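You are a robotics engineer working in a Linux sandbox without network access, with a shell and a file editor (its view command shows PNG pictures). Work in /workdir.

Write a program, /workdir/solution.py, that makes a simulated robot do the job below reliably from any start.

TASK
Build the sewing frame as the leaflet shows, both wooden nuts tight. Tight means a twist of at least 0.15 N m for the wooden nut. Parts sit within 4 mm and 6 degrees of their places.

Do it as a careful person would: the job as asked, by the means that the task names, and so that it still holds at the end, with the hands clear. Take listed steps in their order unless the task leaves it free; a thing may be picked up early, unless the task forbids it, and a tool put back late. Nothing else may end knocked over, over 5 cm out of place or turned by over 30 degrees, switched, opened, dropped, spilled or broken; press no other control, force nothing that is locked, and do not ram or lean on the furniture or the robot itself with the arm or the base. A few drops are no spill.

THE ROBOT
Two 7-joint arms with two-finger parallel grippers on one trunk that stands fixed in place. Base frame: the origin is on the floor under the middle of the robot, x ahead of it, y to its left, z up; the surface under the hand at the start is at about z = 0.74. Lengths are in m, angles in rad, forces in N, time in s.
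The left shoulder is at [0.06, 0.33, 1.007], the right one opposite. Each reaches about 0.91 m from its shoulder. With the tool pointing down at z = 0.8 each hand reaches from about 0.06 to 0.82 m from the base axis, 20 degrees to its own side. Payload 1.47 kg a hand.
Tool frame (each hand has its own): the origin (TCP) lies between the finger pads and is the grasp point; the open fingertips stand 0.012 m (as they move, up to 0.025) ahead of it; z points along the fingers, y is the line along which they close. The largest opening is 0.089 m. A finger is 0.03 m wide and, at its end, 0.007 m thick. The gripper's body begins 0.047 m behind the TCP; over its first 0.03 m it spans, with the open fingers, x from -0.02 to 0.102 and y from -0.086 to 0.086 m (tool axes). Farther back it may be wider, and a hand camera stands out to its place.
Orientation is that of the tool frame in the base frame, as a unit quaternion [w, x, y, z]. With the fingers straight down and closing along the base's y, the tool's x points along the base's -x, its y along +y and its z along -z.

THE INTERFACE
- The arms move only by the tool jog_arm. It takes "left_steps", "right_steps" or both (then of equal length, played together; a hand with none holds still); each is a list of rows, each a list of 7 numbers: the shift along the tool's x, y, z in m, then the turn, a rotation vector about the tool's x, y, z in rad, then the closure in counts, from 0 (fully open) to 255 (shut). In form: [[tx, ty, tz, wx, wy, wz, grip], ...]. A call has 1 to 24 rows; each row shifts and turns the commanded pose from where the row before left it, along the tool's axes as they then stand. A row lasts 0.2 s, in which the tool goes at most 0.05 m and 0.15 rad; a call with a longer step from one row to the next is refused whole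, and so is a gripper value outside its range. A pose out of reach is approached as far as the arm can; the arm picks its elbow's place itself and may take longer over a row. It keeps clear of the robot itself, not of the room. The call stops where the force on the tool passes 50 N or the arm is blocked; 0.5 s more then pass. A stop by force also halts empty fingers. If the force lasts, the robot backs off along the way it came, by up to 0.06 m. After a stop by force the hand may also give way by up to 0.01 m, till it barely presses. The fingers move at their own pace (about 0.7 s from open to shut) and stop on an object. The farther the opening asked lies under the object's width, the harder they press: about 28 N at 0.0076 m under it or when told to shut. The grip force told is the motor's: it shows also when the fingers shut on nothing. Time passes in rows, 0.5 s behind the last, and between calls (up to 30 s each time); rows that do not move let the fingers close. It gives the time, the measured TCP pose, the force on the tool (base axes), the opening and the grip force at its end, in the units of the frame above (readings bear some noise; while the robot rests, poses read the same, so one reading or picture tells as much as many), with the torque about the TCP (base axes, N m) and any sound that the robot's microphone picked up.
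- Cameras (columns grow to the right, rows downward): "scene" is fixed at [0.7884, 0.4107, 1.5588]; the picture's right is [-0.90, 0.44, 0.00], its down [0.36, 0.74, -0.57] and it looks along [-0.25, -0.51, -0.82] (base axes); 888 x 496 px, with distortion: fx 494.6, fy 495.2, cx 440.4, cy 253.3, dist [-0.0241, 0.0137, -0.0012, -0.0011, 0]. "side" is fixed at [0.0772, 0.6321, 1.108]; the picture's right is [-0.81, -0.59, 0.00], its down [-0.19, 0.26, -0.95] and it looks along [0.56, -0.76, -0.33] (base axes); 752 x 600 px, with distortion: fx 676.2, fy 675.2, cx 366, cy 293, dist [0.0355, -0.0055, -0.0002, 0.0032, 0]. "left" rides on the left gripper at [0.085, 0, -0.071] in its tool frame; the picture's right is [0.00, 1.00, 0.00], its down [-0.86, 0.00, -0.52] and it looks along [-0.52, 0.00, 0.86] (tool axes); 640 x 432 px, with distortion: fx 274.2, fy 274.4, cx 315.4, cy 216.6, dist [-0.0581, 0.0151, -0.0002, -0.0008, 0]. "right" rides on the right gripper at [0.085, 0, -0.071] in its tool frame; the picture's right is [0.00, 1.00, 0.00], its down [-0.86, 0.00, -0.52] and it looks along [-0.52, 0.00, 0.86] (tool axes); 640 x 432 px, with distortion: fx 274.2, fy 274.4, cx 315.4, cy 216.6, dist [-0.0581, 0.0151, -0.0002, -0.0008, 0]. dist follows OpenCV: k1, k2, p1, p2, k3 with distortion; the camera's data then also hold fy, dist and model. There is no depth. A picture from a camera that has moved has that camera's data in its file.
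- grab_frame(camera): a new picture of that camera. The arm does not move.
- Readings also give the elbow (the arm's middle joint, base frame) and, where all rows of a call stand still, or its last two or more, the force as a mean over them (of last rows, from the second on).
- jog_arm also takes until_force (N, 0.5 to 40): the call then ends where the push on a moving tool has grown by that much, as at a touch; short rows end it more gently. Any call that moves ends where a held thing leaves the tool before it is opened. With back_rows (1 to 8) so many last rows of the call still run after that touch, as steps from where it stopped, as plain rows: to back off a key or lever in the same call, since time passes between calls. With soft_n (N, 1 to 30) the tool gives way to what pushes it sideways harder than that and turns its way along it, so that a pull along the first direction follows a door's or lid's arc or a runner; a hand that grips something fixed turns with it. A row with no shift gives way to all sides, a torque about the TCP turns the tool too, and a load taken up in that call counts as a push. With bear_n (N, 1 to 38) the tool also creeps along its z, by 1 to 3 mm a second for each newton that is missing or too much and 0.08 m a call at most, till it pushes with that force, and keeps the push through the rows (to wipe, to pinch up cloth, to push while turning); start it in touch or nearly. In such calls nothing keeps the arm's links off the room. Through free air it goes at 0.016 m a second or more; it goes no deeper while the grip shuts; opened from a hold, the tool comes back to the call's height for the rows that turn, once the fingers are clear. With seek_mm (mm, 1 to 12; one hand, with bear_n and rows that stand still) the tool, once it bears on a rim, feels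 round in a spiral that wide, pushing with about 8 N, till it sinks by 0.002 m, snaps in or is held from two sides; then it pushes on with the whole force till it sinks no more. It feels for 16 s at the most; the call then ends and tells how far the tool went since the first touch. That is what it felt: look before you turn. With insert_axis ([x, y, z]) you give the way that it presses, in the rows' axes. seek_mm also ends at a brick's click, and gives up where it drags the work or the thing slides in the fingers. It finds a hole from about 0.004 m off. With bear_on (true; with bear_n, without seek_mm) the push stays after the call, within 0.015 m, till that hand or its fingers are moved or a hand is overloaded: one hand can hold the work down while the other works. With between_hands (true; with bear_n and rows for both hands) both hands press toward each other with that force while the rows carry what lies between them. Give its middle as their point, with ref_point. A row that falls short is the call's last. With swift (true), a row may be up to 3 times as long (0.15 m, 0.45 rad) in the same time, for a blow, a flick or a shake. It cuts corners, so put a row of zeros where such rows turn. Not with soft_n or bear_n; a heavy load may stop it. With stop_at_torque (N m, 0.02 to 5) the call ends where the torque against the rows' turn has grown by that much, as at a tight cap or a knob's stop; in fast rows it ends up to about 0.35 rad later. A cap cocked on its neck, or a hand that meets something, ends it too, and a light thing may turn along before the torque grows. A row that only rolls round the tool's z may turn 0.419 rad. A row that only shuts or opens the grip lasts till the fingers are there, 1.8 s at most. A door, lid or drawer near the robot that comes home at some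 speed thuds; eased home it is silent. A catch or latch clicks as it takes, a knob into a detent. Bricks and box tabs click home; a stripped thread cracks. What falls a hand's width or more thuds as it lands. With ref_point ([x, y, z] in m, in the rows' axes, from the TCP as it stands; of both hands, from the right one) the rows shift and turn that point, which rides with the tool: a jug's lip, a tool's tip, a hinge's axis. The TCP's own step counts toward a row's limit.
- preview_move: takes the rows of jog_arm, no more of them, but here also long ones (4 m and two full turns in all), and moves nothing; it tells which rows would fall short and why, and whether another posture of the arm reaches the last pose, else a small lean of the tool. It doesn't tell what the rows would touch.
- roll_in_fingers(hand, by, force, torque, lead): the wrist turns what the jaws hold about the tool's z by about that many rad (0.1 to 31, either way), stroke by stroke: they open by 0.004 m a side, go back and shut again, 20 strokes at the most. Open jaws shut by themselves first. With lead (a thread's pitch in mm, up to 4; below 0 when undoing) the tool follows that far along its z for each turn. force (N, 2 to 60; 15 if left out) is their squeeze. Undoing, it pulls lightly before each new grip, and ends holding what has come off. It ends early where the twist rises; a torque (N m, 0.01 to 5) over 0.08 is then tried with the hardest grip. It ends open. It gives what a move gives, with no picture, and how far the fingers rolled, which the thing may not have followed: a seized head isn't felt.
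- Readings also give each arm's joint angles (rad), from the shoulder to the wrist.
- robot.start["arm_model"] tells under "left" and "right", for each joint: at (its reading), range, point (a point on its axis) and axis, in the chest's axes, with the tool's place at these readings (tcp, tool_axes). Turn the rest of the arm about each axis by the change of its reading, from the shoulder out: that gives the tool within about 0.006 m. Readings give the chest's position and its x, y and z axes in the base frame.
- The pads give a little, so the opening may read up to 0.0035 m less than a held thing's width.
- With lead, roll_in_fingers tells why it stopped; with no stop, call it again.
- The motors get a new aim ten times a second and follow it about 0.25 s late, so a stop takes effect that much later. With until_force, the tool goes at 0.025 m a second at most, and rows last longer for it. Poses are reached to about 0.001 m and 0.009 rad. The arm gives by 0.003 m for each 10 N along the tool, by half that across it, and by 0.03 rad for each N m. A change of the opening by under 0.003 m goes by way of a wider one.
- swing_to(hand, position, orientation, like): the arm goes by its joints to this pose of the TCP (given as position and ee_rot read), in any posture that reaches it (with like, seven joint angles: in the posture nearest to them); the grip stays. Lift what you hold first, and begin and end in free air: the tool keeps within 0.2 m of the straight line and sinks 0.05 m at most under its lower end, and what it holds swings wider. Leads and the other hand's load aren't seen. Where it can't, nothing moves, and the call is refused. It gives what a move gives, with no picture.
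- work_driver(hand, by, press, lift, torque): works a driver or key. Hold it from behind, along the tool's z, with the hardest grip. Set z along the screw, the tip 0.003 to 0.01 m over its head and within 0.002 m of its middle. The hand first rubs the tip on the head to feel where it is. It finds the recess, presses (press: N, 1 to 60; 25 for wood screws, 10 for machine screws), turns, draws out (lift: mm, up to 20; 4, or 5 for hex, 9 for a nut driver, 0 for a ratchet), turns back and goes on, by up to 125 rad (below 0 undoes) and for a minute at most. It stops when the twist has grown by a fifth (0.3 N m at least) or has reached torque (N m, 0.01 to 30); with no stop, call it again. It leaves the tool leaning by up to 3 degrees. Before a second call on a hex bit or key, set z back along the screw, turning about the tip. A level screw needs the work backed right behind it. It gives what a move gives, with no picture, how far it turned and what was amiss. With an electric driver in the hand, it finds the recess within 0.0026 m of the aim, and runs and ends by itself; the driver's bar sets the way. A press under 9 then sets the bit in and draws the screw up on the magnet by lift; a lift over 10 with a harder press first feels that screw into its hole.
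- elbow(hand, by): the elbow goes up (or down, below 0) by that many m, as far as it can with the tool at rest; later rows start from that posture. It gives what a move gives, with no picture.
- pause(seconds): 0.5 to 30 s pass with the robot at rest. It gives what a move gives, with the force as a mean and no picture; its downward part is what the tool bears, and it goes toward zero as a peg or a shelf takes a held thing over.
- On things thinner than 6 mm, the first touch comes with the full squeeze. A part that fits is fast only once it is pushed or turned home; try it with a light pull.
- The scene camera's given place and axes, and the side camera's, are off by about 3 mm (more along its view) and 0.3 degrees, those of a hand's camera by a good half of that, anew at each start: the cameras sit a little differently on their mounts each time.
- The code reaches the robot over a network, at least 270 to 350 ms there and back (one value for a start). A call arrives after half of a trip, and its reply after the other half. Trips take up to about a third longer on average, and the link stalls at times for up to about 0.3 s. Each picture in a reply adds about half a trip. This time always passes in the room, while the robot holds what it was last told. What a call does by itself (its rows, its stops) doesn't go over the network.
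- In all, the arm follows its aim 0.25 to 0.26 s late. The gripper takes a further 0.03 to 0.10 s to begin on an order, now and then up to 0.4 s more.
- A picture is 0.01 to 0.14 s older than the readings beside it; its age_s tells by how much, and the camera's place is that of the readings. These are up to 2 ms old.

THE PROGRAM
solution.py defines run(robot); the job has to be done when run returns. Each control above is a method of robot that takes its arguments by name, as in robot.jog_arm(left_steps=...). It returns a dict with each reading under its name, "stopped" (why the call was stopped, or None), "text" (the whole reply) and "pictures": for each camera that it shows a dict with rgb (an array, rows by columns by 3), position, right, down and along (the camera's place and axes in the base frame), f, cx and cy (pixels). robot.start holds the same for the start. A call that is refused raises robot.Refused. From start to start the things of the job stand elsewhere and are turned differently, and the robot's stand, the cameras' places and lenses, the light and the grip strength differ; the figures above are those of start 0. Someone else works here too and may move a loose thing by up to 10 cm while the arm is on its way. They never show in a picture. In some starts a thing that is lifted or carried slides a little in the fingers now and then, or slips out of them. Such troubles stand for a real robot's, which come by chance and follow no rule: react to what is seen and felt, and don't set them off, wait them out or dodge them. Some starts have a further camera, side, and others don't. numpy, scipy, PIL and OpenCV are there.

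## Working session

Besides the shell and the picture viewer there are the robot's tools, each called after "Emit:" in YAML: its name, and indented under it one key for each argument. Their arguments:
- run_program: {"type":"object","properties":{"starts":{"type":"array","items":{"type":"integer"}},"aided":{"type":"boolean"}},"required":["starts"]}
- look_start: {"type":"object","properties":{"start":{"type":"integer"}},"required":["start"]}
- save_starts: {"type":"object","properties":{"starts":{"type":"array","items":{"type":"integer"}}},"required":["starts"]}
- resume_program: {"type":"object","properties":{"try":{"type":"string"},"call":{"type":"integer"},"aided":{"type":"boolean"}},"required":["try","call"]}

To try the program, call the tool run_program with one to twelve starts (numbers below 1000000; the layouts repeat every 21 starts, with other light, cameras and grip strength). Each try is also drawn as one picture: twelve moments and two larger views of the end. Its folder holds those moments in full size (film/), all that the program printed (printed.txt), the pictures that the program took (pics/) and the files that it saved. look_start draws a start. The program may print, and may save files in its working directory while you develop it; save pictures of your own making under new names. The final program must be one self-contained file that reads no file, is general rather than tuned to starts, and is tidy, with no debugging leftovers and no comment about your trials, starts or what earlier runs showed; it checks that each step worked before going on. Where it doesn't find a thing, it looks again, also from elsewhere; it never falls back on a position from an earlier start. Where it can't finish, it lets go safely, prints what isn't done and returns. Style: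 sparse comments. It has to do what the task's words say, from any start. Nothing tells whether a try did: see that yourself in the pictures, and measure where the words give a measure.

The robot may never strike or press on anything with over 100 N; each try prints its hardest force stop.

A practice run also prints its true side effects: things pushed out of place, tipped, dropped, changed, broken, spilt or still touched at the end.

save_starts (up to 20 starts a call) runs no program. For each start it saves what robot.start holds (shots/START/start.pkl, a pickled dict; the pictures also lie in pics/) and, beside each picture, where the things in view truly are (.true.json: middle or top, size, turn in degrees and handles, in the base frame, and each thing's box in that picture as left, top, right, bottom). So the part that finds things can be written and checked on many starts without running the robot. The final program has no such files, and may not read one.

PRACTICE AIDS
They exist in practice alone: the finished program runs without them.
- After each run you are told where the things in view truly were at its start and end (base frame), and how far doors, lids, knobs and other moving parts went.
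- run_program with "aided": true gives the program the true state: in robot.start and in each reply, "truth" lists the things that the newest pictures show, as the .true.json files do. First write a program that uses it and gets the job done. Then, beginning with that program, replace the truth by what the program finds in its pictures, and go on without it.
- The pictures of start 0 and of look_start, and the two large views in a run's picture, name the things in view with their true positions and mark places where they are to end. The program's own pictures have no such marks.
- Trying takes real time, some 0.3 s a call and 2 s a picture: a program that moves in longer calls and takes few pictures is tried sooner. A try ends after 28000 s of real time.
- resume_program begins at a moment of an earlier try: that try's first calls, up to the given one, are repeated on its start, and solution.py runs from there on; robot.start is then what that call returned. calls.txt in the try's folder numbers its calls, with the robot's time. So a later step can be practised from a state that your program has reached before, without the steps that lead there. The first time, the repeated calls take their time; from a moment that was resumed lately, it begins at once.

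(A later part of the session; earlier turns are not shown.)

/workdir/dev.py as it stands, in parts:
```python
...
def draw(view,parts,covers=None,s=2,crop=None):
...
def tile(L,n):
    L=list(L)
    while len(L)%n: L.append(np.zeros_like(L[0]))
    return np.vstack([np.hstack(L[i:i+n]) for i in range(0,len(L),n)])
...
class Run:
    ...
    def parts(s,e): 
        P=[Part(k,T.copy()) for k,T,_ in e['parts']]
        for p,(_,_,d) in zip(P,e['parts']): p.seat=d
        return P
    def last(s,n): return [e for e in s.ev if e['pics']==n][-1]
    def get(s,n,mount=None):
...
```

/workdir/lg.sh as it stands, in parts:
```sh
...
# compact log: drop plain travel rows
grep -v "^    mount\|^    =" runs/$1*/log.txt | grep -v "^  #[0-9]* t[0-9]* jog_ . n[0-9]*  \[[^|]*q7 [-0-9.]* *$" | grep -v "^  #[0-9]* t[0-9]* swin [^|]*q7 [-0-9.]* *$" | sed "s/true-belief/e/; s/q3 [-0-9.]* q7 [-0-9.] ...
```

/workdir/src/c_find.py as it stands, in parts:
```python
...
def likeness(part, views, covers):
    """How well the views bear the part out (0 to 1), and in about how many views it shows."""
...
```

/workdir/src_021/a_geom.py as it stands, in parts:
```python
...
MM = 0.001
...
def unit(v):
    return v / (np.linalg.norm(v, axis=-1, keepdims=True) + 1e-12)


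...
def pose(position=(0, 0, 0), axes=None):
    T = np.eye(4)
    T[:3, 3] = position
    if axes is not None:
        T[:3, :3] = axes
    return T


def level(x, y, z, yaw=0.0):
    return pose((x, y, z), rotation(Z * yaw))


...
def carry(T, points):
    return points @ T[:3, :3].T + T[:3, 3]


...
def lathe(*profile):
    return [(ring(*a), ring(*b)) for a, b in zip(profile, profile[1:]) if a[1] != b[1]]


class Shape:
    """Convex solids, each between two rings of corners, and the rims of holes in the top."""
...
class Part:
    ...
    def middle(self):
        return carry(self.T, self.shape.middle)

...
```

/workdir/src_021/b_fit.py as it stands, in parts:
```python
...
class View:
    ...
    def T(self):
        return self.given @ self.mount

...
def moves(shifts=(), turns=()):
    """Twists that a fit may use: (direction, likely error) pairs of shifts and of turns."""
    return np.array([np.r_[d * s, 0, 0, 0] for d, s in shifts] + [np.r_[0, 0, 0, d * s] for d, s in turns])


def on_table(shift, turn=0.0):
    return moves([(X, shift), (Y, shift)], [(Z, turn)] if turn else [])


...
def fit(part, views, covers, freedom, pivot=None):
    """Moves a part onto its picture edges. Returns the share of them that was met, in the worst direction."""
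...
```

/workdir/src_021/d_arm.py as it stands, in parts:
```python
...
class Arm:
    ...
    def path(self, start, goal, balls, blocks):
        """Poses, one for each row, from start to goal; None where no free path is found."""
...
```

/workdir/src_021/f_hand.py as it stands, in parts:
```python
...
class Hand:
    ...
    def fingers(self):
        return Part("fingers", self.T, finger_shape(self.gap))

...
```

```bash
cd /workdir && d=runs/022_start3; awk '/^> screw/{c++} c==3' $d/log.txt | cut -c1-190 | sed 's/jog_ r //; s/q3 [-0-9.]* //' | (head -24; echo ...; tail -n +90 | head -26)
```

```text
> screw nut[692.1 -14.3 922.8] right cost 10.6 lean 20 w 39+14
  #309 t763 n1  [690.2 -14.2 947.2] F[0.6, -0.4, 0.1] M[-0.02, -0.02, 0.01] w38.3 q7 0.7 
  #310 t764 n1  [690.2 -14.1 947.3] F[0.8, 0.0, -0.1] M[0.03, -0.01, -0.01] w53.1 q7 0.7 
  #311 t767 n7  [689.5 -16.2 947.4] F[-0.2, 0.5, -0.3] M[0.0, -0.04, 0.01] w53.1 q7 -0.2 
  #312 t768 n1  [689.6 -16.0 947.4] F[-0.3, -0.5, -0.1] M[0.02, -0.04, 0.03] w39.5 q7 -0.2 
  #313 t774 n24 {'stop_at_torque': 0.196} [690.4 -12.5 947.9] F[0.7, 0.4, -0.6] M[0.03, -0.04, -0.02] w39.4 q7 1.5 
  #314 t775 n1  [690.4 -12.5 948.0] F[0.0, 0.0, -0.5] M[-0.03, 0.02, 0.0] w53.2 q7 1.5 
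  #315 t778 n13  [688.2 -14.8 947.7] F[-0.1, -0.9, -0.2] M[0.01, 0.0, 0.03] w53.2 q7 -0.2 
  #316 t780 n1  [689.4 -15.6 948.1] F[-0.5, -2.7, -0.1] M[-0.05, 0.0, 0.0] w40.2 q7 -0.2 
  #317 t786 n24 {'stop_at_torque': 0.196} [690.1 -13.3 947.6] F[0.4, 0.8, 1.8] M[0.01, -0.01, 0.05] w40.2 q7 1.5 
  #318 t787 n1  [689.8 -13.8 947.2] F[0.4, -0.2, 0.0] M[0.0, -0.03, -0.03] w52.8 q7 1.5 
  #319 t791 n13  [689.1 -15.5 947.4] F[0.2, -0.8, 0.5] M[-0.03, -0.03, 0.01] w52.8 q7 -0.2 
  #320 t793 n1  [689.2 -15.8 947.6] F[0.2, 0.0, -0.6] M[-0.01, 0.0, -0.02] w37.9 q7 -0.2 
  #321 t798 n24 {'stop_at_torque': 0.196} [689.7 -14.0 947.4] F[0.7, 0.7, -0.4] M[0.17, -0.13, 0.0] w37.9 q7 1.5 
  #322 t800 n1  [689.1 -13.7 946.8] F[0.0, -0.5, -0.5] M[0.04, 0.02, -0.01] w52.9 q7 1.5 
  #323 t803 n13  [688.7 -15.1 947.7] F[-0.5, 0.3, 0.2] M[-0.01, -0.03, 0.01] w52.9 q7 -0.2 
  #324 t805 n1  [689.2 -16.1 947.7] F[-0.3, -0.6, 0.2] M[-0.01, 0.01, 0.03] w39.8 q7 -0.2 
  #325 t811 n24 {'stop_at_torque': 0.196} [689.8 -13.3 947.6] F[0.7, 2.0, -0.3] M[0.11, -0.17, 0.03] w39.8 q7 1.5 
  #326 t813 n1  [689.1 -14.2 947.1] F[-0.5, 0.5, 0.2] M[-0.01, -0.04, 0.0] w52.7 q7 1.5 
  #327 t817 n13  [689.3 -15.7 947.9] F[-0.2, 0.0, 0.1] M[0.01, 0.01, 0.04] w52.7 q7 -0.2 
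  #328 t818 n1  [689.4 -15.7 948.2] F[-0.1, -1.0, -0.8] M[-0.01, -0.01, -0.01] w37.9 q7 -0.2 
  #329 t824 n24 {'stop_at_torque': 0.196} [689.1 -13.6 947.8] F[0.8, 0.7, 1.3] M[0.09, -0.18, 0.01] w37.9 q7 1.5 
  #330 t825 n1  [688.6 -13.8 946.8] F[0.7, 0.0, 0.8] M[0.0, 0.02, 0.04] w53.3 q7 1.5 
  #331 t829 n13  [688.6 -16.1 947.9] F[0.2, 0.5, -0.3] M[0.02, 0.0, -0.01] w53.3 q7 -0.2 
...
  #449 t1170 jog_ l n8  [554.4 -136.7 987.2] F[-0.1, -0.1, 0.5] M[0.01, -0.05, 0.01] w88.7 q7 1.6 
  #450 pic70 left
  #451 t1174 jog_ l n15  [765.2 119.2 1010.8] F[0.6, -0.9, 0.4] M[0.01, -0.03, -0.02] w88.7 q7 -0.5 
  #452 t1175 elbo l n0 {'by': 0.2} [765.1 119.1 1010.4] F[-0.5, 0.4, -0.1] M[0.0, 0.0, -0.02] w88.7 q7 -0.6 
  #453 t1176 swin l n0  [764.0 118.2 1010.9] F[-0.7, -0.3, 1.1] M[0.0, 0.0, 0.02] w88.7 q7 -0.8 
  #454 pic71 left
  #455 t1182 jog_ l n18  [331.2 318.9 1110.5] F[1.3, -0.8, -0.3] M[-0.02, -0.03, -0.03] w88.7 q7 0.1 
  #456 t1185 n12  [505.3 -380.5 1011.7] F[-0.2, -0.4, -0.2] M[0.0, -0.03, 0.01] w14.2 q7 -1.4 
  #457 t1186 elbo r n0 {'by': 0.2} [504.8 -380.1 1011.7] F[-0.3, 1.0, -0.2] M[0.01, 0.01, 0.01] w14.2 q7 -1.5 
  #458 t1188 swin r n0  [506.1 -379.0 1011.5] F[-0.1, 0.3, -0.2] M[0.0, 0.0, -0.05] w14.2 q7 -1.6 
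  #459 pic72 right
  #460 t1192 n12  [689.0 -190.9 1036.5] F[0.1, 0.4, -0.8] M[0.0, -0.04, 0.03] w14.2 q7 0.3 
  #461 t1193 n2  [720.9 -158.9 1039.6] F[-0.3, 0.8, -0.1] M[0.01, 0.0, -0.04] w14.2 q7 0.5 
  #462 t1194 swin r n0  [719.3 -159.6 1040.2] F[0.0, -0.4, -0.6] M[0.0, -0.01, 0.0] w14.2 q7 0.4 
  #463 pic73 right
  #464 t1198 n10  [763.1 -349.4 1016.1] F[-1.6, -0.1, 0.2] M[0.01, -0.01, 0.01] w14.2 q7 -0.9 
  #465 t1199 n2  [771.5 -386.5 1012.0] F[0.3, 0.1, 0.6] M[0.03, -0.01, -0.01] w14.2 q7 -1.2 
  #466 t1200 swin r n0  [771.2 -385.0 1011.8] F[0.5, -0.5, -0.8] M[0.02, 0.01, 0.0] w14.2 q7 -1.3 
  #467 pic74 right
< resurvey  
    = bed [715.9 -129.8 755.0] 0.79   true-belief [-0.9 -0.2 0.0] yaw -0.1 tilt 0/0.0
    = leaflet [983.9 -168.7 872.5] 0.57   true-belief [-2.9 -2.3 0.5] yaw -0.2 tilt 0/0.0
    = peg block [686.9 -339.7 757.0] 0.78   true-belief [-0.9 -0.3 0.0] yaw -0.1 tilt 0/0.0
    = upright block [745.2 85.0 755.0] 0.78  
    = crossbar [692.1 -130.0 898.0] 0.83 done  true-belief [-0.1 0.0 0.0] yaw 0.0 tilt 0/0.0
    = upright [693.8 -14.8 836.0] 0.78 done  true-belief [-0.8 -1.2 0.0] yaw -2.1 tilt 1/0.0
```

```bash
cd /workdir && for s in 3 12; do d=runs/022_start$s; echo == $s; grep "stop_at_torque" $d/log.txt | sed 's/jog_ . //; s/q3 [-0-9.]* //; s/{[^}]*}//; s/stopped in row//; s/(right hand): //; s/(left hand): //' | cut -c1-170 | awk 'NR%3==0 || /torque/' | tail -14; done
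```

```text
== 3
  #321 t798 n24  [689.7 -14.0 947.4] F[0.7, 0.7, -0.4] M[0.17, -0.13, 0.0] w37.9 q7 1.5 
  #333 t836 n24  [688.6 -13.4 947.6] F[1.2, -0.3, 1.7] M[0.03, -0.06, 0.04] w40.0 q7 1.5 
  #348 t876 n24  [690.6 -13.6 943.4] F[0.1, 0.6, 0.3] M[0.15, -0.11, 0.03] w38.1 q7 1.4 
  #360 t912 n24  [690.4 -14.7 943.4] F[0.4, 1.0, -0.4] M[0.06, -0.01, -0.01] w39.9 q7 1.4 
  #372 t949 n24  [689.3 -14.0 943.8] F[-0.2, 1.5, 1.2] M[0.13, -0.04, 0.05] w38.3 q7 1.4 
  #384 t982 n24  [689.8 -16.4 939.4] F[0.0, 3.8, 0.1] M[0.28, -0.03, 0.03] w38.2 q7 0.9 
  #390 t1006 n24  [689.8 -16.8 940.5] F[-0.2, 3.4, -0.1] M[0.26, -0.04, 0.04] w40.2 q7 0.9 
  #396 t1030 n24  [691.6 -18.1 939.8] F[0.0, 2.2, 3.2] M[0.12, 0.06, 0.04] w38.1 q7 1.0 
  #402 t1054 n24  [691.4 -16.4 936.5] F[0.8, 0.8, 4.9] M[0.04, 0.02, 0.03] w40.0 q7 1.0 
  #408 t1080 n24  [692.2 -15.3 934.3] F[0.5, 0.8, 2.8] M[0.04, 0.02, 0.04] w37.8 q7 1.0 
  #413 t1096 n24  [694.7 -16.2 934.3] F[0.4, 0.9, 1.3] M[0.05, 0.03, -0.03] w39.9 q7 -0.0  9 the torque grew by the amount asked; the commanded pose is now the measured o
== 12
  #322 t859 n24  [684.1 21.5 943.0] F[0.9, 1.0, -0.5] M[0.07, -0.12, 0.01] w40.0 q7 -0.4 
  #334 t896 n24  [680.2 23.0 942.6] F[1.2, 1.3, 0.7] M[0.15, -0.17, 0.03] w38.1 q7 -0.4 
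  #346 t934 n24  [681.8 21.4 945.2] F[0.1, 5.1, 0.5] M[0.09, -0.02, 0.06] w40.1 q7 -0.4 
  #410 t1083 n24  [681.2 16.9 943.4] F[0.9, 3.6, 1.0] M[0.3, -0.19, 0.01] w38.0 q7 1.5 
  #416 t1107 n24  [678.5 16.5 941.7] F[1.8, 7.8, 5.1] M[0.3, -0.16, 0.06] w38.4 q7 1.6 
  #422 t1132 n24  [678.9 20.8 940.1] F[-0.4, 7.1, 3.2] M[0.11, -0.1, 0.11] w39.4 q7 1.6 
  #481 t1269 n24  [683.8 15.7 941.5] F[-0.2, 1.0, 1.3] M[0.05, 0.04, 0.02] w39.4 q7 -1.0 
  #487 t1293 n24  [682.9 14.3 941.2] F[0.3, -0.7, -0.6] M[0.0, 0.03, 0.02] w39.3 q7 -1.0 
  #493 t1317 n24  [683.3 15.2 940.9] F[0.2, -0.3, 0.3] M[0.01, 0.03, 0.03] w39.6 q7 -1.0 
  #499 t1341 n24  [682.8 18.6 940.4] F[0.0, -0.8, 0.3] M[-0.02, -0.01, 0.04] w38.1 q7 -1.0 
  #505 t1365 n24  [679.7 19.4 939.4] F[0.7, -1.2, -0.2] M[0.01, 0.05, 0.01] w40.2 q7 -1.0 
  #511 t1388 n24  [677.6 14.9 941.7] F[2.1, -2.4, 3.0] M[-0.09, 0.01, 0.01] w37.9 q7 -1.1 
  #517 t1413 n24  [676.2 13.6 938.1] F[0.5, -1.6, 4.2] M[0.03, 0.04, 0.02] w39.9 q7 -1.1 
  #519 t1423 n24  [677.6 21.6 937.6] F[-0.3, -0.5, 0.9] M[0.03, -0.02, -0.06] w38.1 q7 -0.3  9 the torque grew by the amount asked; the commanded pose is now the measured
```

```bash
cd /workdir && for k in strip key upright crossbar nut peg; do echo -n "$k: "; cat runs/0{18,19,20,22}_*/log.txt | grep "^< insert $k" | awk '{print $NF}' | sort | uniq -c | tr '\n' ' '; echo; done; cat runs/0{18,19,20,22}_*/log.txt | grep "^< insert nut" | sed 's/true-belief//' | awk '{print $4,$5,$6,$NF}' | tr '\n' ';'; echo; cat runs/022_*/log.txt | grep TROUBLE | sed 's/true-belief.*//' | sort | uniq -c
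```

```text
strip:      24 True 
key:       5 False      69 True 
upright:       7 False      43 True 
crossbar:       1 False      21 True 
nut:      13 False      40 True 
peg:       1 False      57 True 
[1.0 0.5 0.3] True;[-0.0 0.1 0.1] True;[-1.1 -0.1 0.7] True;[0.2 -0.2 -0.1] True;[-1.7 0.1 0.4] False;[-1.6 1.0 0.4] False;[-1.6 0.1 0.7] True;[1.5 1.0 -0.0] True;[-0.2 -0.1 -0.0] True;[-0.3 1.8 -0.3] True;[0.6 -1.1 0.2] True;[0.6 -0.0 0.1] True;[0.7 0.1 0.2] True;[0.4 1.3 0.4] False;[0.4 1.9 1.3] True;[0.7 0.2 -0.1] True;[-0.2 0.9 0.1] False;[0.2 1.1 -0.2] False;[0.2 1.3 0.3] False;[0.4 0.6 -1.0] True;[0.0 -1.0 0.2] True;[-0.5 -0.3 0.4] True;[-0.8 -0.1 -0.1] True;[-0.1 0.9 0.1] True;[0.5 -0.1 0.4] True;[1.7 -1.0 -0.2] True;[-1.4 -0.7 0.2] True;[0.6 -0.3 0.2] True;[0.4 -0.5 -0.1] True;[-0.7 0.1 0.0] True;[0.6 0.2 0.5] False;[2.3 0.6 -0.1] False;[2.1 1.3 0.0] False;[1.7 1.1 0.3] False;[1.9 0.5 0.2] False;[0.5 -1.0 -0.9] False;[-0.4 1.9 0.2] False;[-0.9 1.2 -0.1] True;[-1.0 0.6 -0.3] True;[-0.8 0.3 0.1] True;[-0.4 0.7 -0.0] True;[0.2 -0.2 -0.1] True;[0.5 -0.1 3.2] True;[0.7 0.2 0.2] True;[0.6 -0.4 -0.0] True;[0.1 1.1 -0.1] True;[1.8 -0.5 -0.1] True;[0.7 0.2 0.7] True;[-0.1 0.6 -0.3] True;[-0.3 -0.5 0.7] True;[-0.1 0.3 0.2] True;[-0.0 1.7 2.3] True;[1.2 -0.8 -0.3] True;
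      1 < TROUBLE hand_over no free path peg 
      1 < TROUBLE put the nut won't go in nut 
      1 < TROUBLE put the peg slipped out peg 
      1 < TROUBLE put the upright sits askew in the fingers upright 
      1 < TROUBLE screw jog_arm was refused (row 1 steps farther than a row can; nothing moved) nut 
      1 < TROUBLE screw the fingers lost the nut nut 
      6 < TROUBLE set_down no free path nut 
      6 < TROUBLE set_down no free path upright 
      1 < TROUBLE take a move was cut short crossbar 
      1 < TROUBLE take the fingers missed the nut nut 
      1 < TROUBLE take the fingers missed the peg peg 
```

```bash
cd /workdir && cat t16.py t19.py x_drop.py; nproc; free -g | head -2
```

```text
from dev import *
import time
class R_: pass
def job_from(run,e):
    r=Run(run); rb=R_(); rb.start=pickle.load(open(r.d+'/start.pkl','rb')); rb.start['pictures']={}
    for h in HANDS:
        j=json.load(open(f'{r.d}/pics/000_{h}.json')) if os.path.exists(f'{r.d}/pics/000_{h}.json') else json.load(open(f'start0/pics/000_{h}.json'))
        j['rgb']=np.zeros((432,640,3)); rb.start['pictures'][h]=j
    J=Job(rb); e=e(r); J.parts=r.parts(e); J.surveyed=True; J.keep_above=TABLE; J.side_wall=e['side_wall']
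    s=[x for x in r.ev if x['tag']=='survey'][0]; J.ground=np.array([p.middle[:2] for p in r.parts(s) if p.kind!='leaflet'])
    for p in J.parts: p.merit=1
    for h in J.hands:
        H=e['hands'][h.name]; h.camera=H['camera']; h.T=h.aim=h.home; h.joints=h.arm.joints(h.home[None])[0][0]
    return J,r
def show(p): return None if p is None else '%s c%.1f w%.0f+%.0f'%(p.hand.name,p.cost,p.grip.width*1e3,p.grip.spare*1e3)
if __name__=='__main__':
    J,r=job_from('019_start3',lambda r:[e for e in r.ev if e['tag']=='take!'][0])
    t=time.time(); print(show(J.plans(J.one('crossbar'),J.seats('crossbar').values())[0]),time.time()-t)
    for run in('019_start3','019_start4','019_start8'):
      for kind in('strip','upright','key','peg'):
        J,r=job_from(run,lambda r:[e for e in r.ev if e['tag']=='survey'][0])
        if kind=='peg': c=J.one('crossbar'); c.T=J.seats('crossbar')[1]; c.seat=1
        part=J.one(kind); part.T=resting(kind,True,TABLE); spots=J.free_spots(part,part.T[2,:3]); seat=J.seats(kind)[1]; out=[]; t=time.time()
        for T in spots[::5]:
            part.T=T; lift,plan=J.plan_hand_over(part,seat)
            if lift:
                g=lift.hand; g.gap=lift.grip.width; g.held=inverse(lift.grip.T); g.load=part; g.T=part.T@lift.grip.T
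                try: M=J.meeting(g,plan.grip); out.append(show(plan)+' M%.2f'%M[2,3])
                except Trouble as e: out.append(str(e))
                g.load=None; g.T=g.home
            else: out.append(show(J.plans(part,[seat])[0]))
        print(run,kind,len(spots),out,'%.1fs'%(time.time()-t))
from dev import *
import sys
ims=[]
for run in ('022_start11','022_start9','022_start12','022_start3','022_start18','022_start14'):
    r=Run(run); k=0
    for e in r.pics:
        H=e['hands'][e['tag'][4:]]
        if H['load'] is None: continue
        v,P=r.get(e['pics'])
        if v.load.kind!='nut' or v.load.middle[2]<0.95 or k>2: continue
        k+=1
        P=r.parts(r.last(e['pics'])); c=[p for p in P if p.kind=='crossbar'][0]
        s=min((c.T@pose((a*.115,0,.016)) for a in(-1,1)),key=lambda s:np.linalg.norm(s[:3,3]-v.load.middle))
        st=Part('stud',s); cov=[p for p in P if p.kind!='upright']
        sup=fit(st,[v],cov,on_table(2.5*MM)); u=min((t for t in e['truth'] if t['name']=='upright'),key=lambda t:np.linalg.norm(np.array(t['centre'][:2])-s[:2,3]))
        print(run,e['pics'],'%.2f l%.2f'%(sup,likeness(st,[v],cov)[0]),'moved',((st.T-s)[:2,3]*1000).round(1),'upright-stud',((u['centre'][:2]-st.T[:2,3])*1000).round(1),'upright-seat',((u['centre'][:2]-s[:2,3])*1000).round(1))
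        ims.append(draw(v,[st],cov,4,(st.middle,100)))
cv2.imwrite('v/a.png',tile(ims[:14],7))

# forced drops
_D={'takes':0,'plan':None,'arm':False,'rng':None}
_take=Job.take
def _take2(self,plan):
    if _D['rng'] is None:
        _D['rng']=np.random.default_rng(int(1e5*np.abs(self.hands[0].first_view.given).sum()))
        _D['plan']=set(_D['rng'].choice(12,DROP_COUNT,replace=False).tolist()) if DROP_AT is None else set(DROP_AT)
    _take(self,plan)
    n=sum(1 for p in self.parts if p.seat)
    if n in _D['plan']: _D['plan'].remove(n); _D['arm']=True
Job.take=_take2
_follow=Hand.follow
def _follow2(self,poses,**o):
    if _D['arm'] and self.load:
        _D['arm']=False; part=self.load; k=int(_D['rng'].uniform(0,0.9)**1.5*len(poses)); self.load=None
        self.want_gap(self.gap+0.012); wide=self.closure; self.closure=255
        if k>20: _follow(self,poses[:k-20]); poses=poses[k-20:]; k=20
        rows=[]
        for i,T in enumerate(poses[:k+2]):
            step,self.aim=inverse(self.aim)@T,T
            rows.append([*step[:3,3].tolist(),*rotvec(step[:3,:3]).tolist(),255 if i<k else wide])
        self.send('jog_arm',**{self.name+'_steps':rows}); self.closure=255; _follow(self,[self.aim]); self.load=part
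        _p('DROP',part.kind,_mm((self.T@self.held)[:3,3]))
        raise Trouble(f'the {part.kind} was dropped on purpose')
    return _follow(self,poses,**o)
Hand.follow=_follow2
2
               total        used        free      shared  buff/cache   available
Mem:               3           0           3           0           0           3
```

```bash
cd /workdir && export OMP_NUM_THREADS=1 OPENBLAS_NUM_THREADS=1 && cat dev.py && cat > t19.py <<'E'
from dev import *
import sys,glob
ims=[]
for run in [os.path.basename(d) for d in sorted(glob.glob('runs/022_*')+glob.glob('runs/019_*'))]:
    r=Run(run); k=0
    for e in r.pics:
        H=e['hands'][e['tag'][4:]]
        if H['load'] is None: continue
        v,P=r.get(e['pics'])
        if v.load.kind!='nut' or v.load.middle[2]<0.95 or k>2: continue
        k+=1
        c=[p for p in r.parts(r.last(e['pics'])) if p.kind=='crossbar'][0]
        s=min((c.T@pose((a*.115,0,.016)) for a in(-1,1)),key=lambda s:np.linalg.norm(s[:3,3]-v.load.middle))
        if np.linalg.norm(s[:2,3]-v.load.middle[:2])>0.01: continue
        st=Part('stud',s); cov=[v.load]
        sup=fit(st,[v],cov,on_table(2.5*MM)); u=min((t for t in e['truth'] if t['name']=='upright'),key=lambda t:np.linalg.norm(np.array(t['centre'][:2])-s[:2,3]))
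        n=min((t for t in e['truth'] if t['name']=='wooden nut'),key=lambda t:np.linalg.norm(np.array(t['centre'])-v.load.middle))
        nt=Part('nut',v.load.T); F=v.fingers.T; x=unit(np.cross(F[:3,1],Z)); s2=fit(nt,[v],[],moves([(F[:3,1],2*MM),(x,2*MM)],[(Z,0.1)]))
        print(run[4:],e['pics'],'%.2f l%.2f'%(sup,likeness(st,[v],cov)[0]),'moved',((st.T-s)[:2,3]*1000).round(1),'nut err',((n['centre']-v.load.middle)*1000).round(1),'refit %.2f l%.2f'%(s2,likeness(nt,[v],[])[0]),((n['centre']-nt.middle)[:2]*1000).round(1))
        ims.append(draw(v,[st,nt],cov,3,(v.load.middle-Z*0.02,150)))
cv2.imwrite('v/a.png',tile(ims[:8],4))
E
python t19.py
```

```text
import glob, pickle, os, json
for f in sorted(glob.glob('/workdir/src/[a-y]_*.py')): exec(compile(open(f).read(), f, 'exec'))
NAMES={'frame bed':'bed','gate strip':'strip','sewing key':'key','cord peg':'peg','wooden nut':'nut','miniature book':'book','frame leaflet':'leaflet'}
def true_parts(truth):
    out=[]
    for t in truth:
        k=NAMES.get(t['name'],t['name'])
        if k not in SHAPES: continue
        R=rotation(Z*np.radians(t['yaw']))
        p=Part(k,pose(np.array(t['centre'])-R@SHAPES[k].middle,R)); p.tilt=t['tilt']; out.append(p)
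    return out
def merge_truth(log):
    out=[]
    for e in log:
        for t in e['truth'] or []:
            if 'size' in t and not any(o['name']==t['name'] and np.linalg.norm(np.subtract(o['centre'],t['centre']))<0.005 for o in out): out.append(t)
    return out
def q2R(q): return Rotation.from_quat([q[1],q[2],q[3],q[0]]).as_matrix()
def log_views(log,mounts=None):
    mounts=mounts or {h:np.eye(4) for h in('left','right','scene','side')}
    V=[]
    for e in log:
        h=e['hand']; f=None
        if h in HANDS: f=Part('fingers',pose(e['last'][h+'_position'],q2R(e['last'][h+'_ee_rot'])),finger_shape(e['last'][h+'_gripper_width']))
        v=View(e['pic'],mounts[h],f); v.tag=e['tag']; v.hand=h; V.append(v)
    return V,mounts
def draw(view,parts,covers=None,s=2,crop=None):
    im=cv2.resize(view.rgb[:,:,::-1].astype(np.uint8),None,fx=s,fy=s,interpolation=cv2.INTER_CUBIC)
    for p in parts:
        e=Edges(view,p,covers if covers is not None else parts,1)
        for u,o in zip(e.pixels,e.outline):
            cv2.circle(im,tuple(np.rint((u+0.5)*s-0.5).astype(int)),1,(255,0,0) if o else (0,200,0),-1)
    if crop is not None:
        c=np.rint(view.project(crop[0])*s).astype(int); r=crop[1]
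        im=cv2.copyMakeBorder(im,r,r,r,r,0); c=np.clip(c,0,[im.shape[1]-2*r,im.shape[0]-2*r]); im=im[c[1]:c[1]+2*r,c[0]:c[0]+2*r]
    return im
def tile(L,n):
    L=list(L)
    while len(L)%n: L.append(np.zeros_like(L[0]))
    return np.vstack([np.hstack(L[i:i+n]) for i in range(0,len(L),n)])
SURVEYS=sorted(glob.glob('/workdir/runs/00[67]_*/log.pkl'))
np.set_printoptions(suppress=True,linewidth=160)
class Run:
    def __init__(s,d):
        s.d=d=glob.glob(f'/workdir/runs/{d}*')[0]
        s.ev=pickle.load(open(d+'/trace.pkl','rb'))
        s.files=[f for f in sorted(glob.glob(d+'/pics/*.png'),key=lambda f:int(os.path.basename(f).split('_')[0])) if not os.path.basename(f).startswith('000') and ('left' in f or 'right' in f)]
        s.pics=[e for e in s.ev if e['tag'].startswith('pic')]
    def parts(s,e): 
        P=[Part(k,T.copy()) for k,T,_ in e['parts']]
        for p,(_,_,d) in zip(P,e['parts']): p.seat=d
        return P
    def last(s,n): return [e for e in s.ev if e['pics']==n][-1]
    def get(s,n,mount=None):
        e=[e for e in s.pics if e['pics']==n][0]; h=e['tag'][4:]; f=s.files[n-1]; assert h in f
        j=json.load(open(f[:-4]+'.json')); j['rgb']=cv2.imread(f)[:,:,::-1]
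        H=e['hands'][h]
        if mount is None: mount=s.ev[-1]['hands'][h]['mount'] if n<7 else H['mount']
        v=View(j,mount,Part('fingers',H['T'],finger_shape(H['gap']))); v.hand=h; v.H=H; v.e=e
        P=s.parts(e); v.load=P[H['load']] if H['load'] is not None else None
        return v,P
start0 51 0.62 l0.68 moved [ 1.3 -0.1] nut err [-0.1 -1.8 -0. ] refit 0.88 l0.77 [ 0.3 -1.6]
start0 55 0.51 l0.54 moved [ 2.1 -0.7] nut err [-0.   1.3  0.7] refit 0.92 l0.69 [0.9 0.4]
start1 47 0.56 l0.55 moved [-0.3  1. ] nut err [ 1.1 -0.6 -0. ] refit 0.96 l0.66 [0.7 0. ]
start1 51 0.54 l0.74 moved [-1.5  1.5] nut err [-1.1  2.3 -0. ] refit 0.92 l0.83 [-0.4  1.5]
start1 54 0.61 l0.82 moved [-1.7  1. ] nut err [-0.4  2.1  0.7] refit 0.92 l0.85 [-0.3  1.3]
start4 53 0.48 l0.51 moved [-0.1  1.4] nut err [ 1.8 -0.9 -0.5] refit 0.99 l0.59 [ 1.7 -0.4]
start4 64 0.70 l0.80 moved [-1.9  1.1] nut err [-0.5  1.3  0.4] refit 0.99 l0.93 [-0.3  1.3]
start4 67 0.55 l0.75 moved [-1.7  1.2] nut err [-0.1  1.2  0.1] refit 0.99 l0.92 [-0.1  1.2]
start6 35 0.39 l0.51 moved [-1.4 -0.6] nut err [ 0.1 -1.2  0.4] refit 0.98 l0.88 [ 0.2 -1. ]
start6 42 0.56 l0.61 moved [1.4 0.3] nut err [-1.2  0.4  0.5] refit 0.95 l0.82 [0.9 0.2]
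start8 39 0.58 l0.59 moved [0.8 1.2] nut err [-1.4 -0.  -0.4] refit 0.92 l0.67 [ 0.4 -0.6]
start8 43 0.65 l0.79 moved [-1.1  1.1] nut err [-0.7 -0.5  0.3] refit 0.93 l0.90 [-0.4  0.5]
start11 47 0.53 l0.54 moved [ 2.1 -0.3] nut err [-1.  -0.2  0.7] refit 0.90 l0.70 [0.5 0.6]
start11 50 0.55 l0.57 moved [-0.3 -0.7] nut err [ 0.1  0.1 -0.2] refit 0.95 l0.74 [0.4 0.1]
start11 54 0.57 l0.61 moved [ 2.4 -0.7] nut err [ 0.2  0.  -0.2] refit 0.95 l0.69 [0.3 0. ]
start12 47 0.53 l0.58 moved [1.8 0.7] nut err [ 0.3 -0.6 -0. ] refit 0.92 l0.84 [-0.6 -0.1]
start12 51 0.47 l0.65 moved [2.2 1.4] nut err [ 0.  -0.3  0.4] refit 0.95 l0.62 [ 0.6 -0.4]
start13 47 0.62 l0.72 moved [-0.6  1.5] nut err [ 0.2 -1.8 -0. ] refit 0.95 l0.92 [-0.2  0.3]
start13 51 0.52 l0.63 moved [ 1.3 -0.4] nut err [1.  0.3 0.3] refit 0.99 l0.72 [1.3 0.5]
start14 40 0.49 l0.56 moved [1.3 1.2] nut err [ 0.6  0.3 -0.2] refit 0.91 l0.52 [0.8 0.4]
start14 44 0.67 l0.72 moved [ 2.3 -0.6] nut err [ 0.  -1.1 -0.1] refit 0.94 l0.60 [1.3 0.1]
start17 44 0.62 l0.59 moved [1.7 0.6] nut err [-0.6  0.6 -0.1] refit 0.98 l0.96 [-0.6  0.7]
start17 48 0.52 l0.50 moved [ 2.5 -0.1] nut err [ 2.  -0.1  0.1] refit 0.99 l0.54 [ 2.1 -0.4]
start18 38 0.48 l0.42 moved [ 0.9 -1.2] nut err [-0.2  0.9  0.6] refit 0.95 l0.73 [0.1 0.7]
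start18 42 0.43 l0.46 moved [1.6 0.7] nut err [ 0.3  0.1 -0.1] refit 0.94 l0.75 [0.9 0.8]
start3 46 0.68 l0.70 moved [-0.2  1.8] nut err [ 0.5 -1.4  0.4] refit 0.93 l0.87 [-0.9  0.7]
start3 62 1.00 l0.00 moved [0. 0.] nut err [-1.1 -0.8 -0.3] refit 0.95 l0.80 [0.6 0.3]
start9 37 0.52 l0.76 moved [-1.5 -0.3] nut err [-0.7  1.1  2.5] refit 0.68 l0.48 [-0.9  3.1]
start9 41 0.53 l0.52 moved [ 1.4 -1. ] nut err [ 2.4  0.5 -0.7] refit 0.99 l0.76 [1.7 0.7]
```

View /workdir/v/a.png

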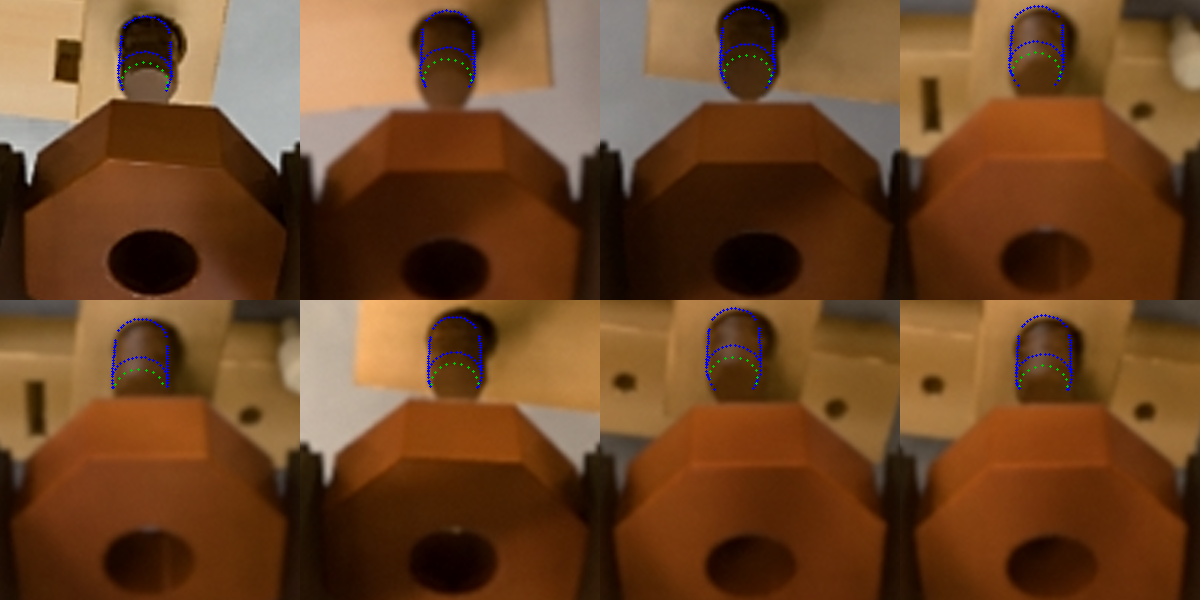

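```bash
cd /workdir && export OMP_NUM_THREADS=1 OPENBLAS_NUM_THREADS=1 && cat > t19.py <<'E'
from dev import *
import sys,glob
SH=Shape(lathe((5.3,-10),(5.3,15),(4.6,18)),spacing=1); out=[]
for run in [os.path.basename(d) for d in sorted(glob.glob('runs/022_*')+glob.glob('runs/01[89]_*'))]:
    r=Run(run); k=0
    for e in r.pics:
        H=e['hands'][e['tag'][4:]]
        if H['load'] is None or e['parts'][H['load']][0]!='nut': continue
        v,P=r.get(e['pics'])
        if v.load.middle[2]<0.95: continue
        c=[p for p in r.parts(r.last(e['pics'])) if p.kind=='crossbar'][0]
        s=min((c.T@pose((a*.115,0,.016)) for a in(-1,1)),key=lambda s:np.linalg.norm(s[:3,3]-v.load.middle))
        if np.linalg.norm(s[:2,3]-v.load.middle[:2])>0.01: continue
        tc=[t for t in e['truth'] if t['name']=='crossbar']
        if not tc: continue
        C=level(*tc[0]['centre'],np.radians(tc[0]['yaw'])); ts=min((carry(C,X*a*.115) for a in(-1,1)),key=lambda p:np.linalg.norm(p-s[:3,3]))
        u=min((t for t in e['truth'] if t['name']=='upright'),key=lambda t:np.linalg.norm(np.array(t['centre'][:2])-s[:2,3]))
        b=[t for x in r.ev for t in x['truth'] if t['name']=='frame bed' and x['pics']<=e['pics']][-1]; B=level(*b['centre'],np.radians(b['yaw']))
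        so=min((carry(B,np.array([a*.115,-.022,0])) for a in(-1,1)),key=lambda p:np.linalg.norm(p-s[:3,3]))
        F=v.fingers.T; x=unit(np.cross(F[:3,1],Z)); y=F[:3,1]; ax=np.c_[x,y][:2]
        st=Part('stud',s,SH); cov=[v.load,c]; sup=fit(st,[v],cov,on_table(1.5*MM))
        n=min((t for t in e['truth'] if t['name']=='wooden nut'),key=lambda t:np.linalg.norm(np.array(t['centre'])-v.load.middle))
        n0=Part('nut',v.load.T); fit(n0,[v],[],moves([(y,2*MM)]))
        nt=Part('nut',v.load.T); s2=fit(nt,[v],[],moves([(y,2*MM),(x,2*MM)],[(Z,0.1)]))
        f=lambda a:(np.asarray(a)[:2]@ax*1000)
        out.append(np.r_[f(ts-s[:3,3]),f(n['centre']-n0.middle),f(n['centre']-nt.middle),f((st.T-s)[:3,3]),f(np.array(u['centre'])-so),f(ts-so),sup])
o=np.array(out); print(len(o))
rms=lambda a:np.sqrt((a**2).mean(0)).round(2)
print('seat err',rms(o[:,:2]),'nut y-only',rms(o[:,2:4]),'nut xy',rms(o[:,4:6]))
print('relative y-only',rms(o[:,2:4]-o[:,:2]),(o[:,2:4]-o[:,:2]).mean(0).round(2),'xy',rms(o[:,4:6]-o[:,:2]),(o[:,4:6]-o[:,:2]).mean(0).round(2))
print('stud move mean',o[:,6:8].mean(0).round(2),'sd',o[:,6:8].std(0).round(2),'support',np.percentile(o[:,-1],[10,50,90]).round(2))
rel=2*o[:,8:10]-o[:,10:12]; print('true stud-hole',rms(rel),'corr',[np.corrcoef(rel[:,i],o[:,6+i])[0,1].round(2) for i in(0,1)])
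E
python t19.py
```

```text
47
seat err [0.88 0.75] nut y-only [1.13 0.64] nut xy [1.04 0.56]
relative y-only [1.27 0.75] [-0.38 -0.13] xy [1.35 0.73] [-0.86 -0.13]
stud move mean [ 0.55 -0.05] sd [1.07 1.  ] support [0.35 0.58 0.77]
true stud-hole [1.29 1.19] corr [np.float64(0.12), np.float64(0.52)]
```

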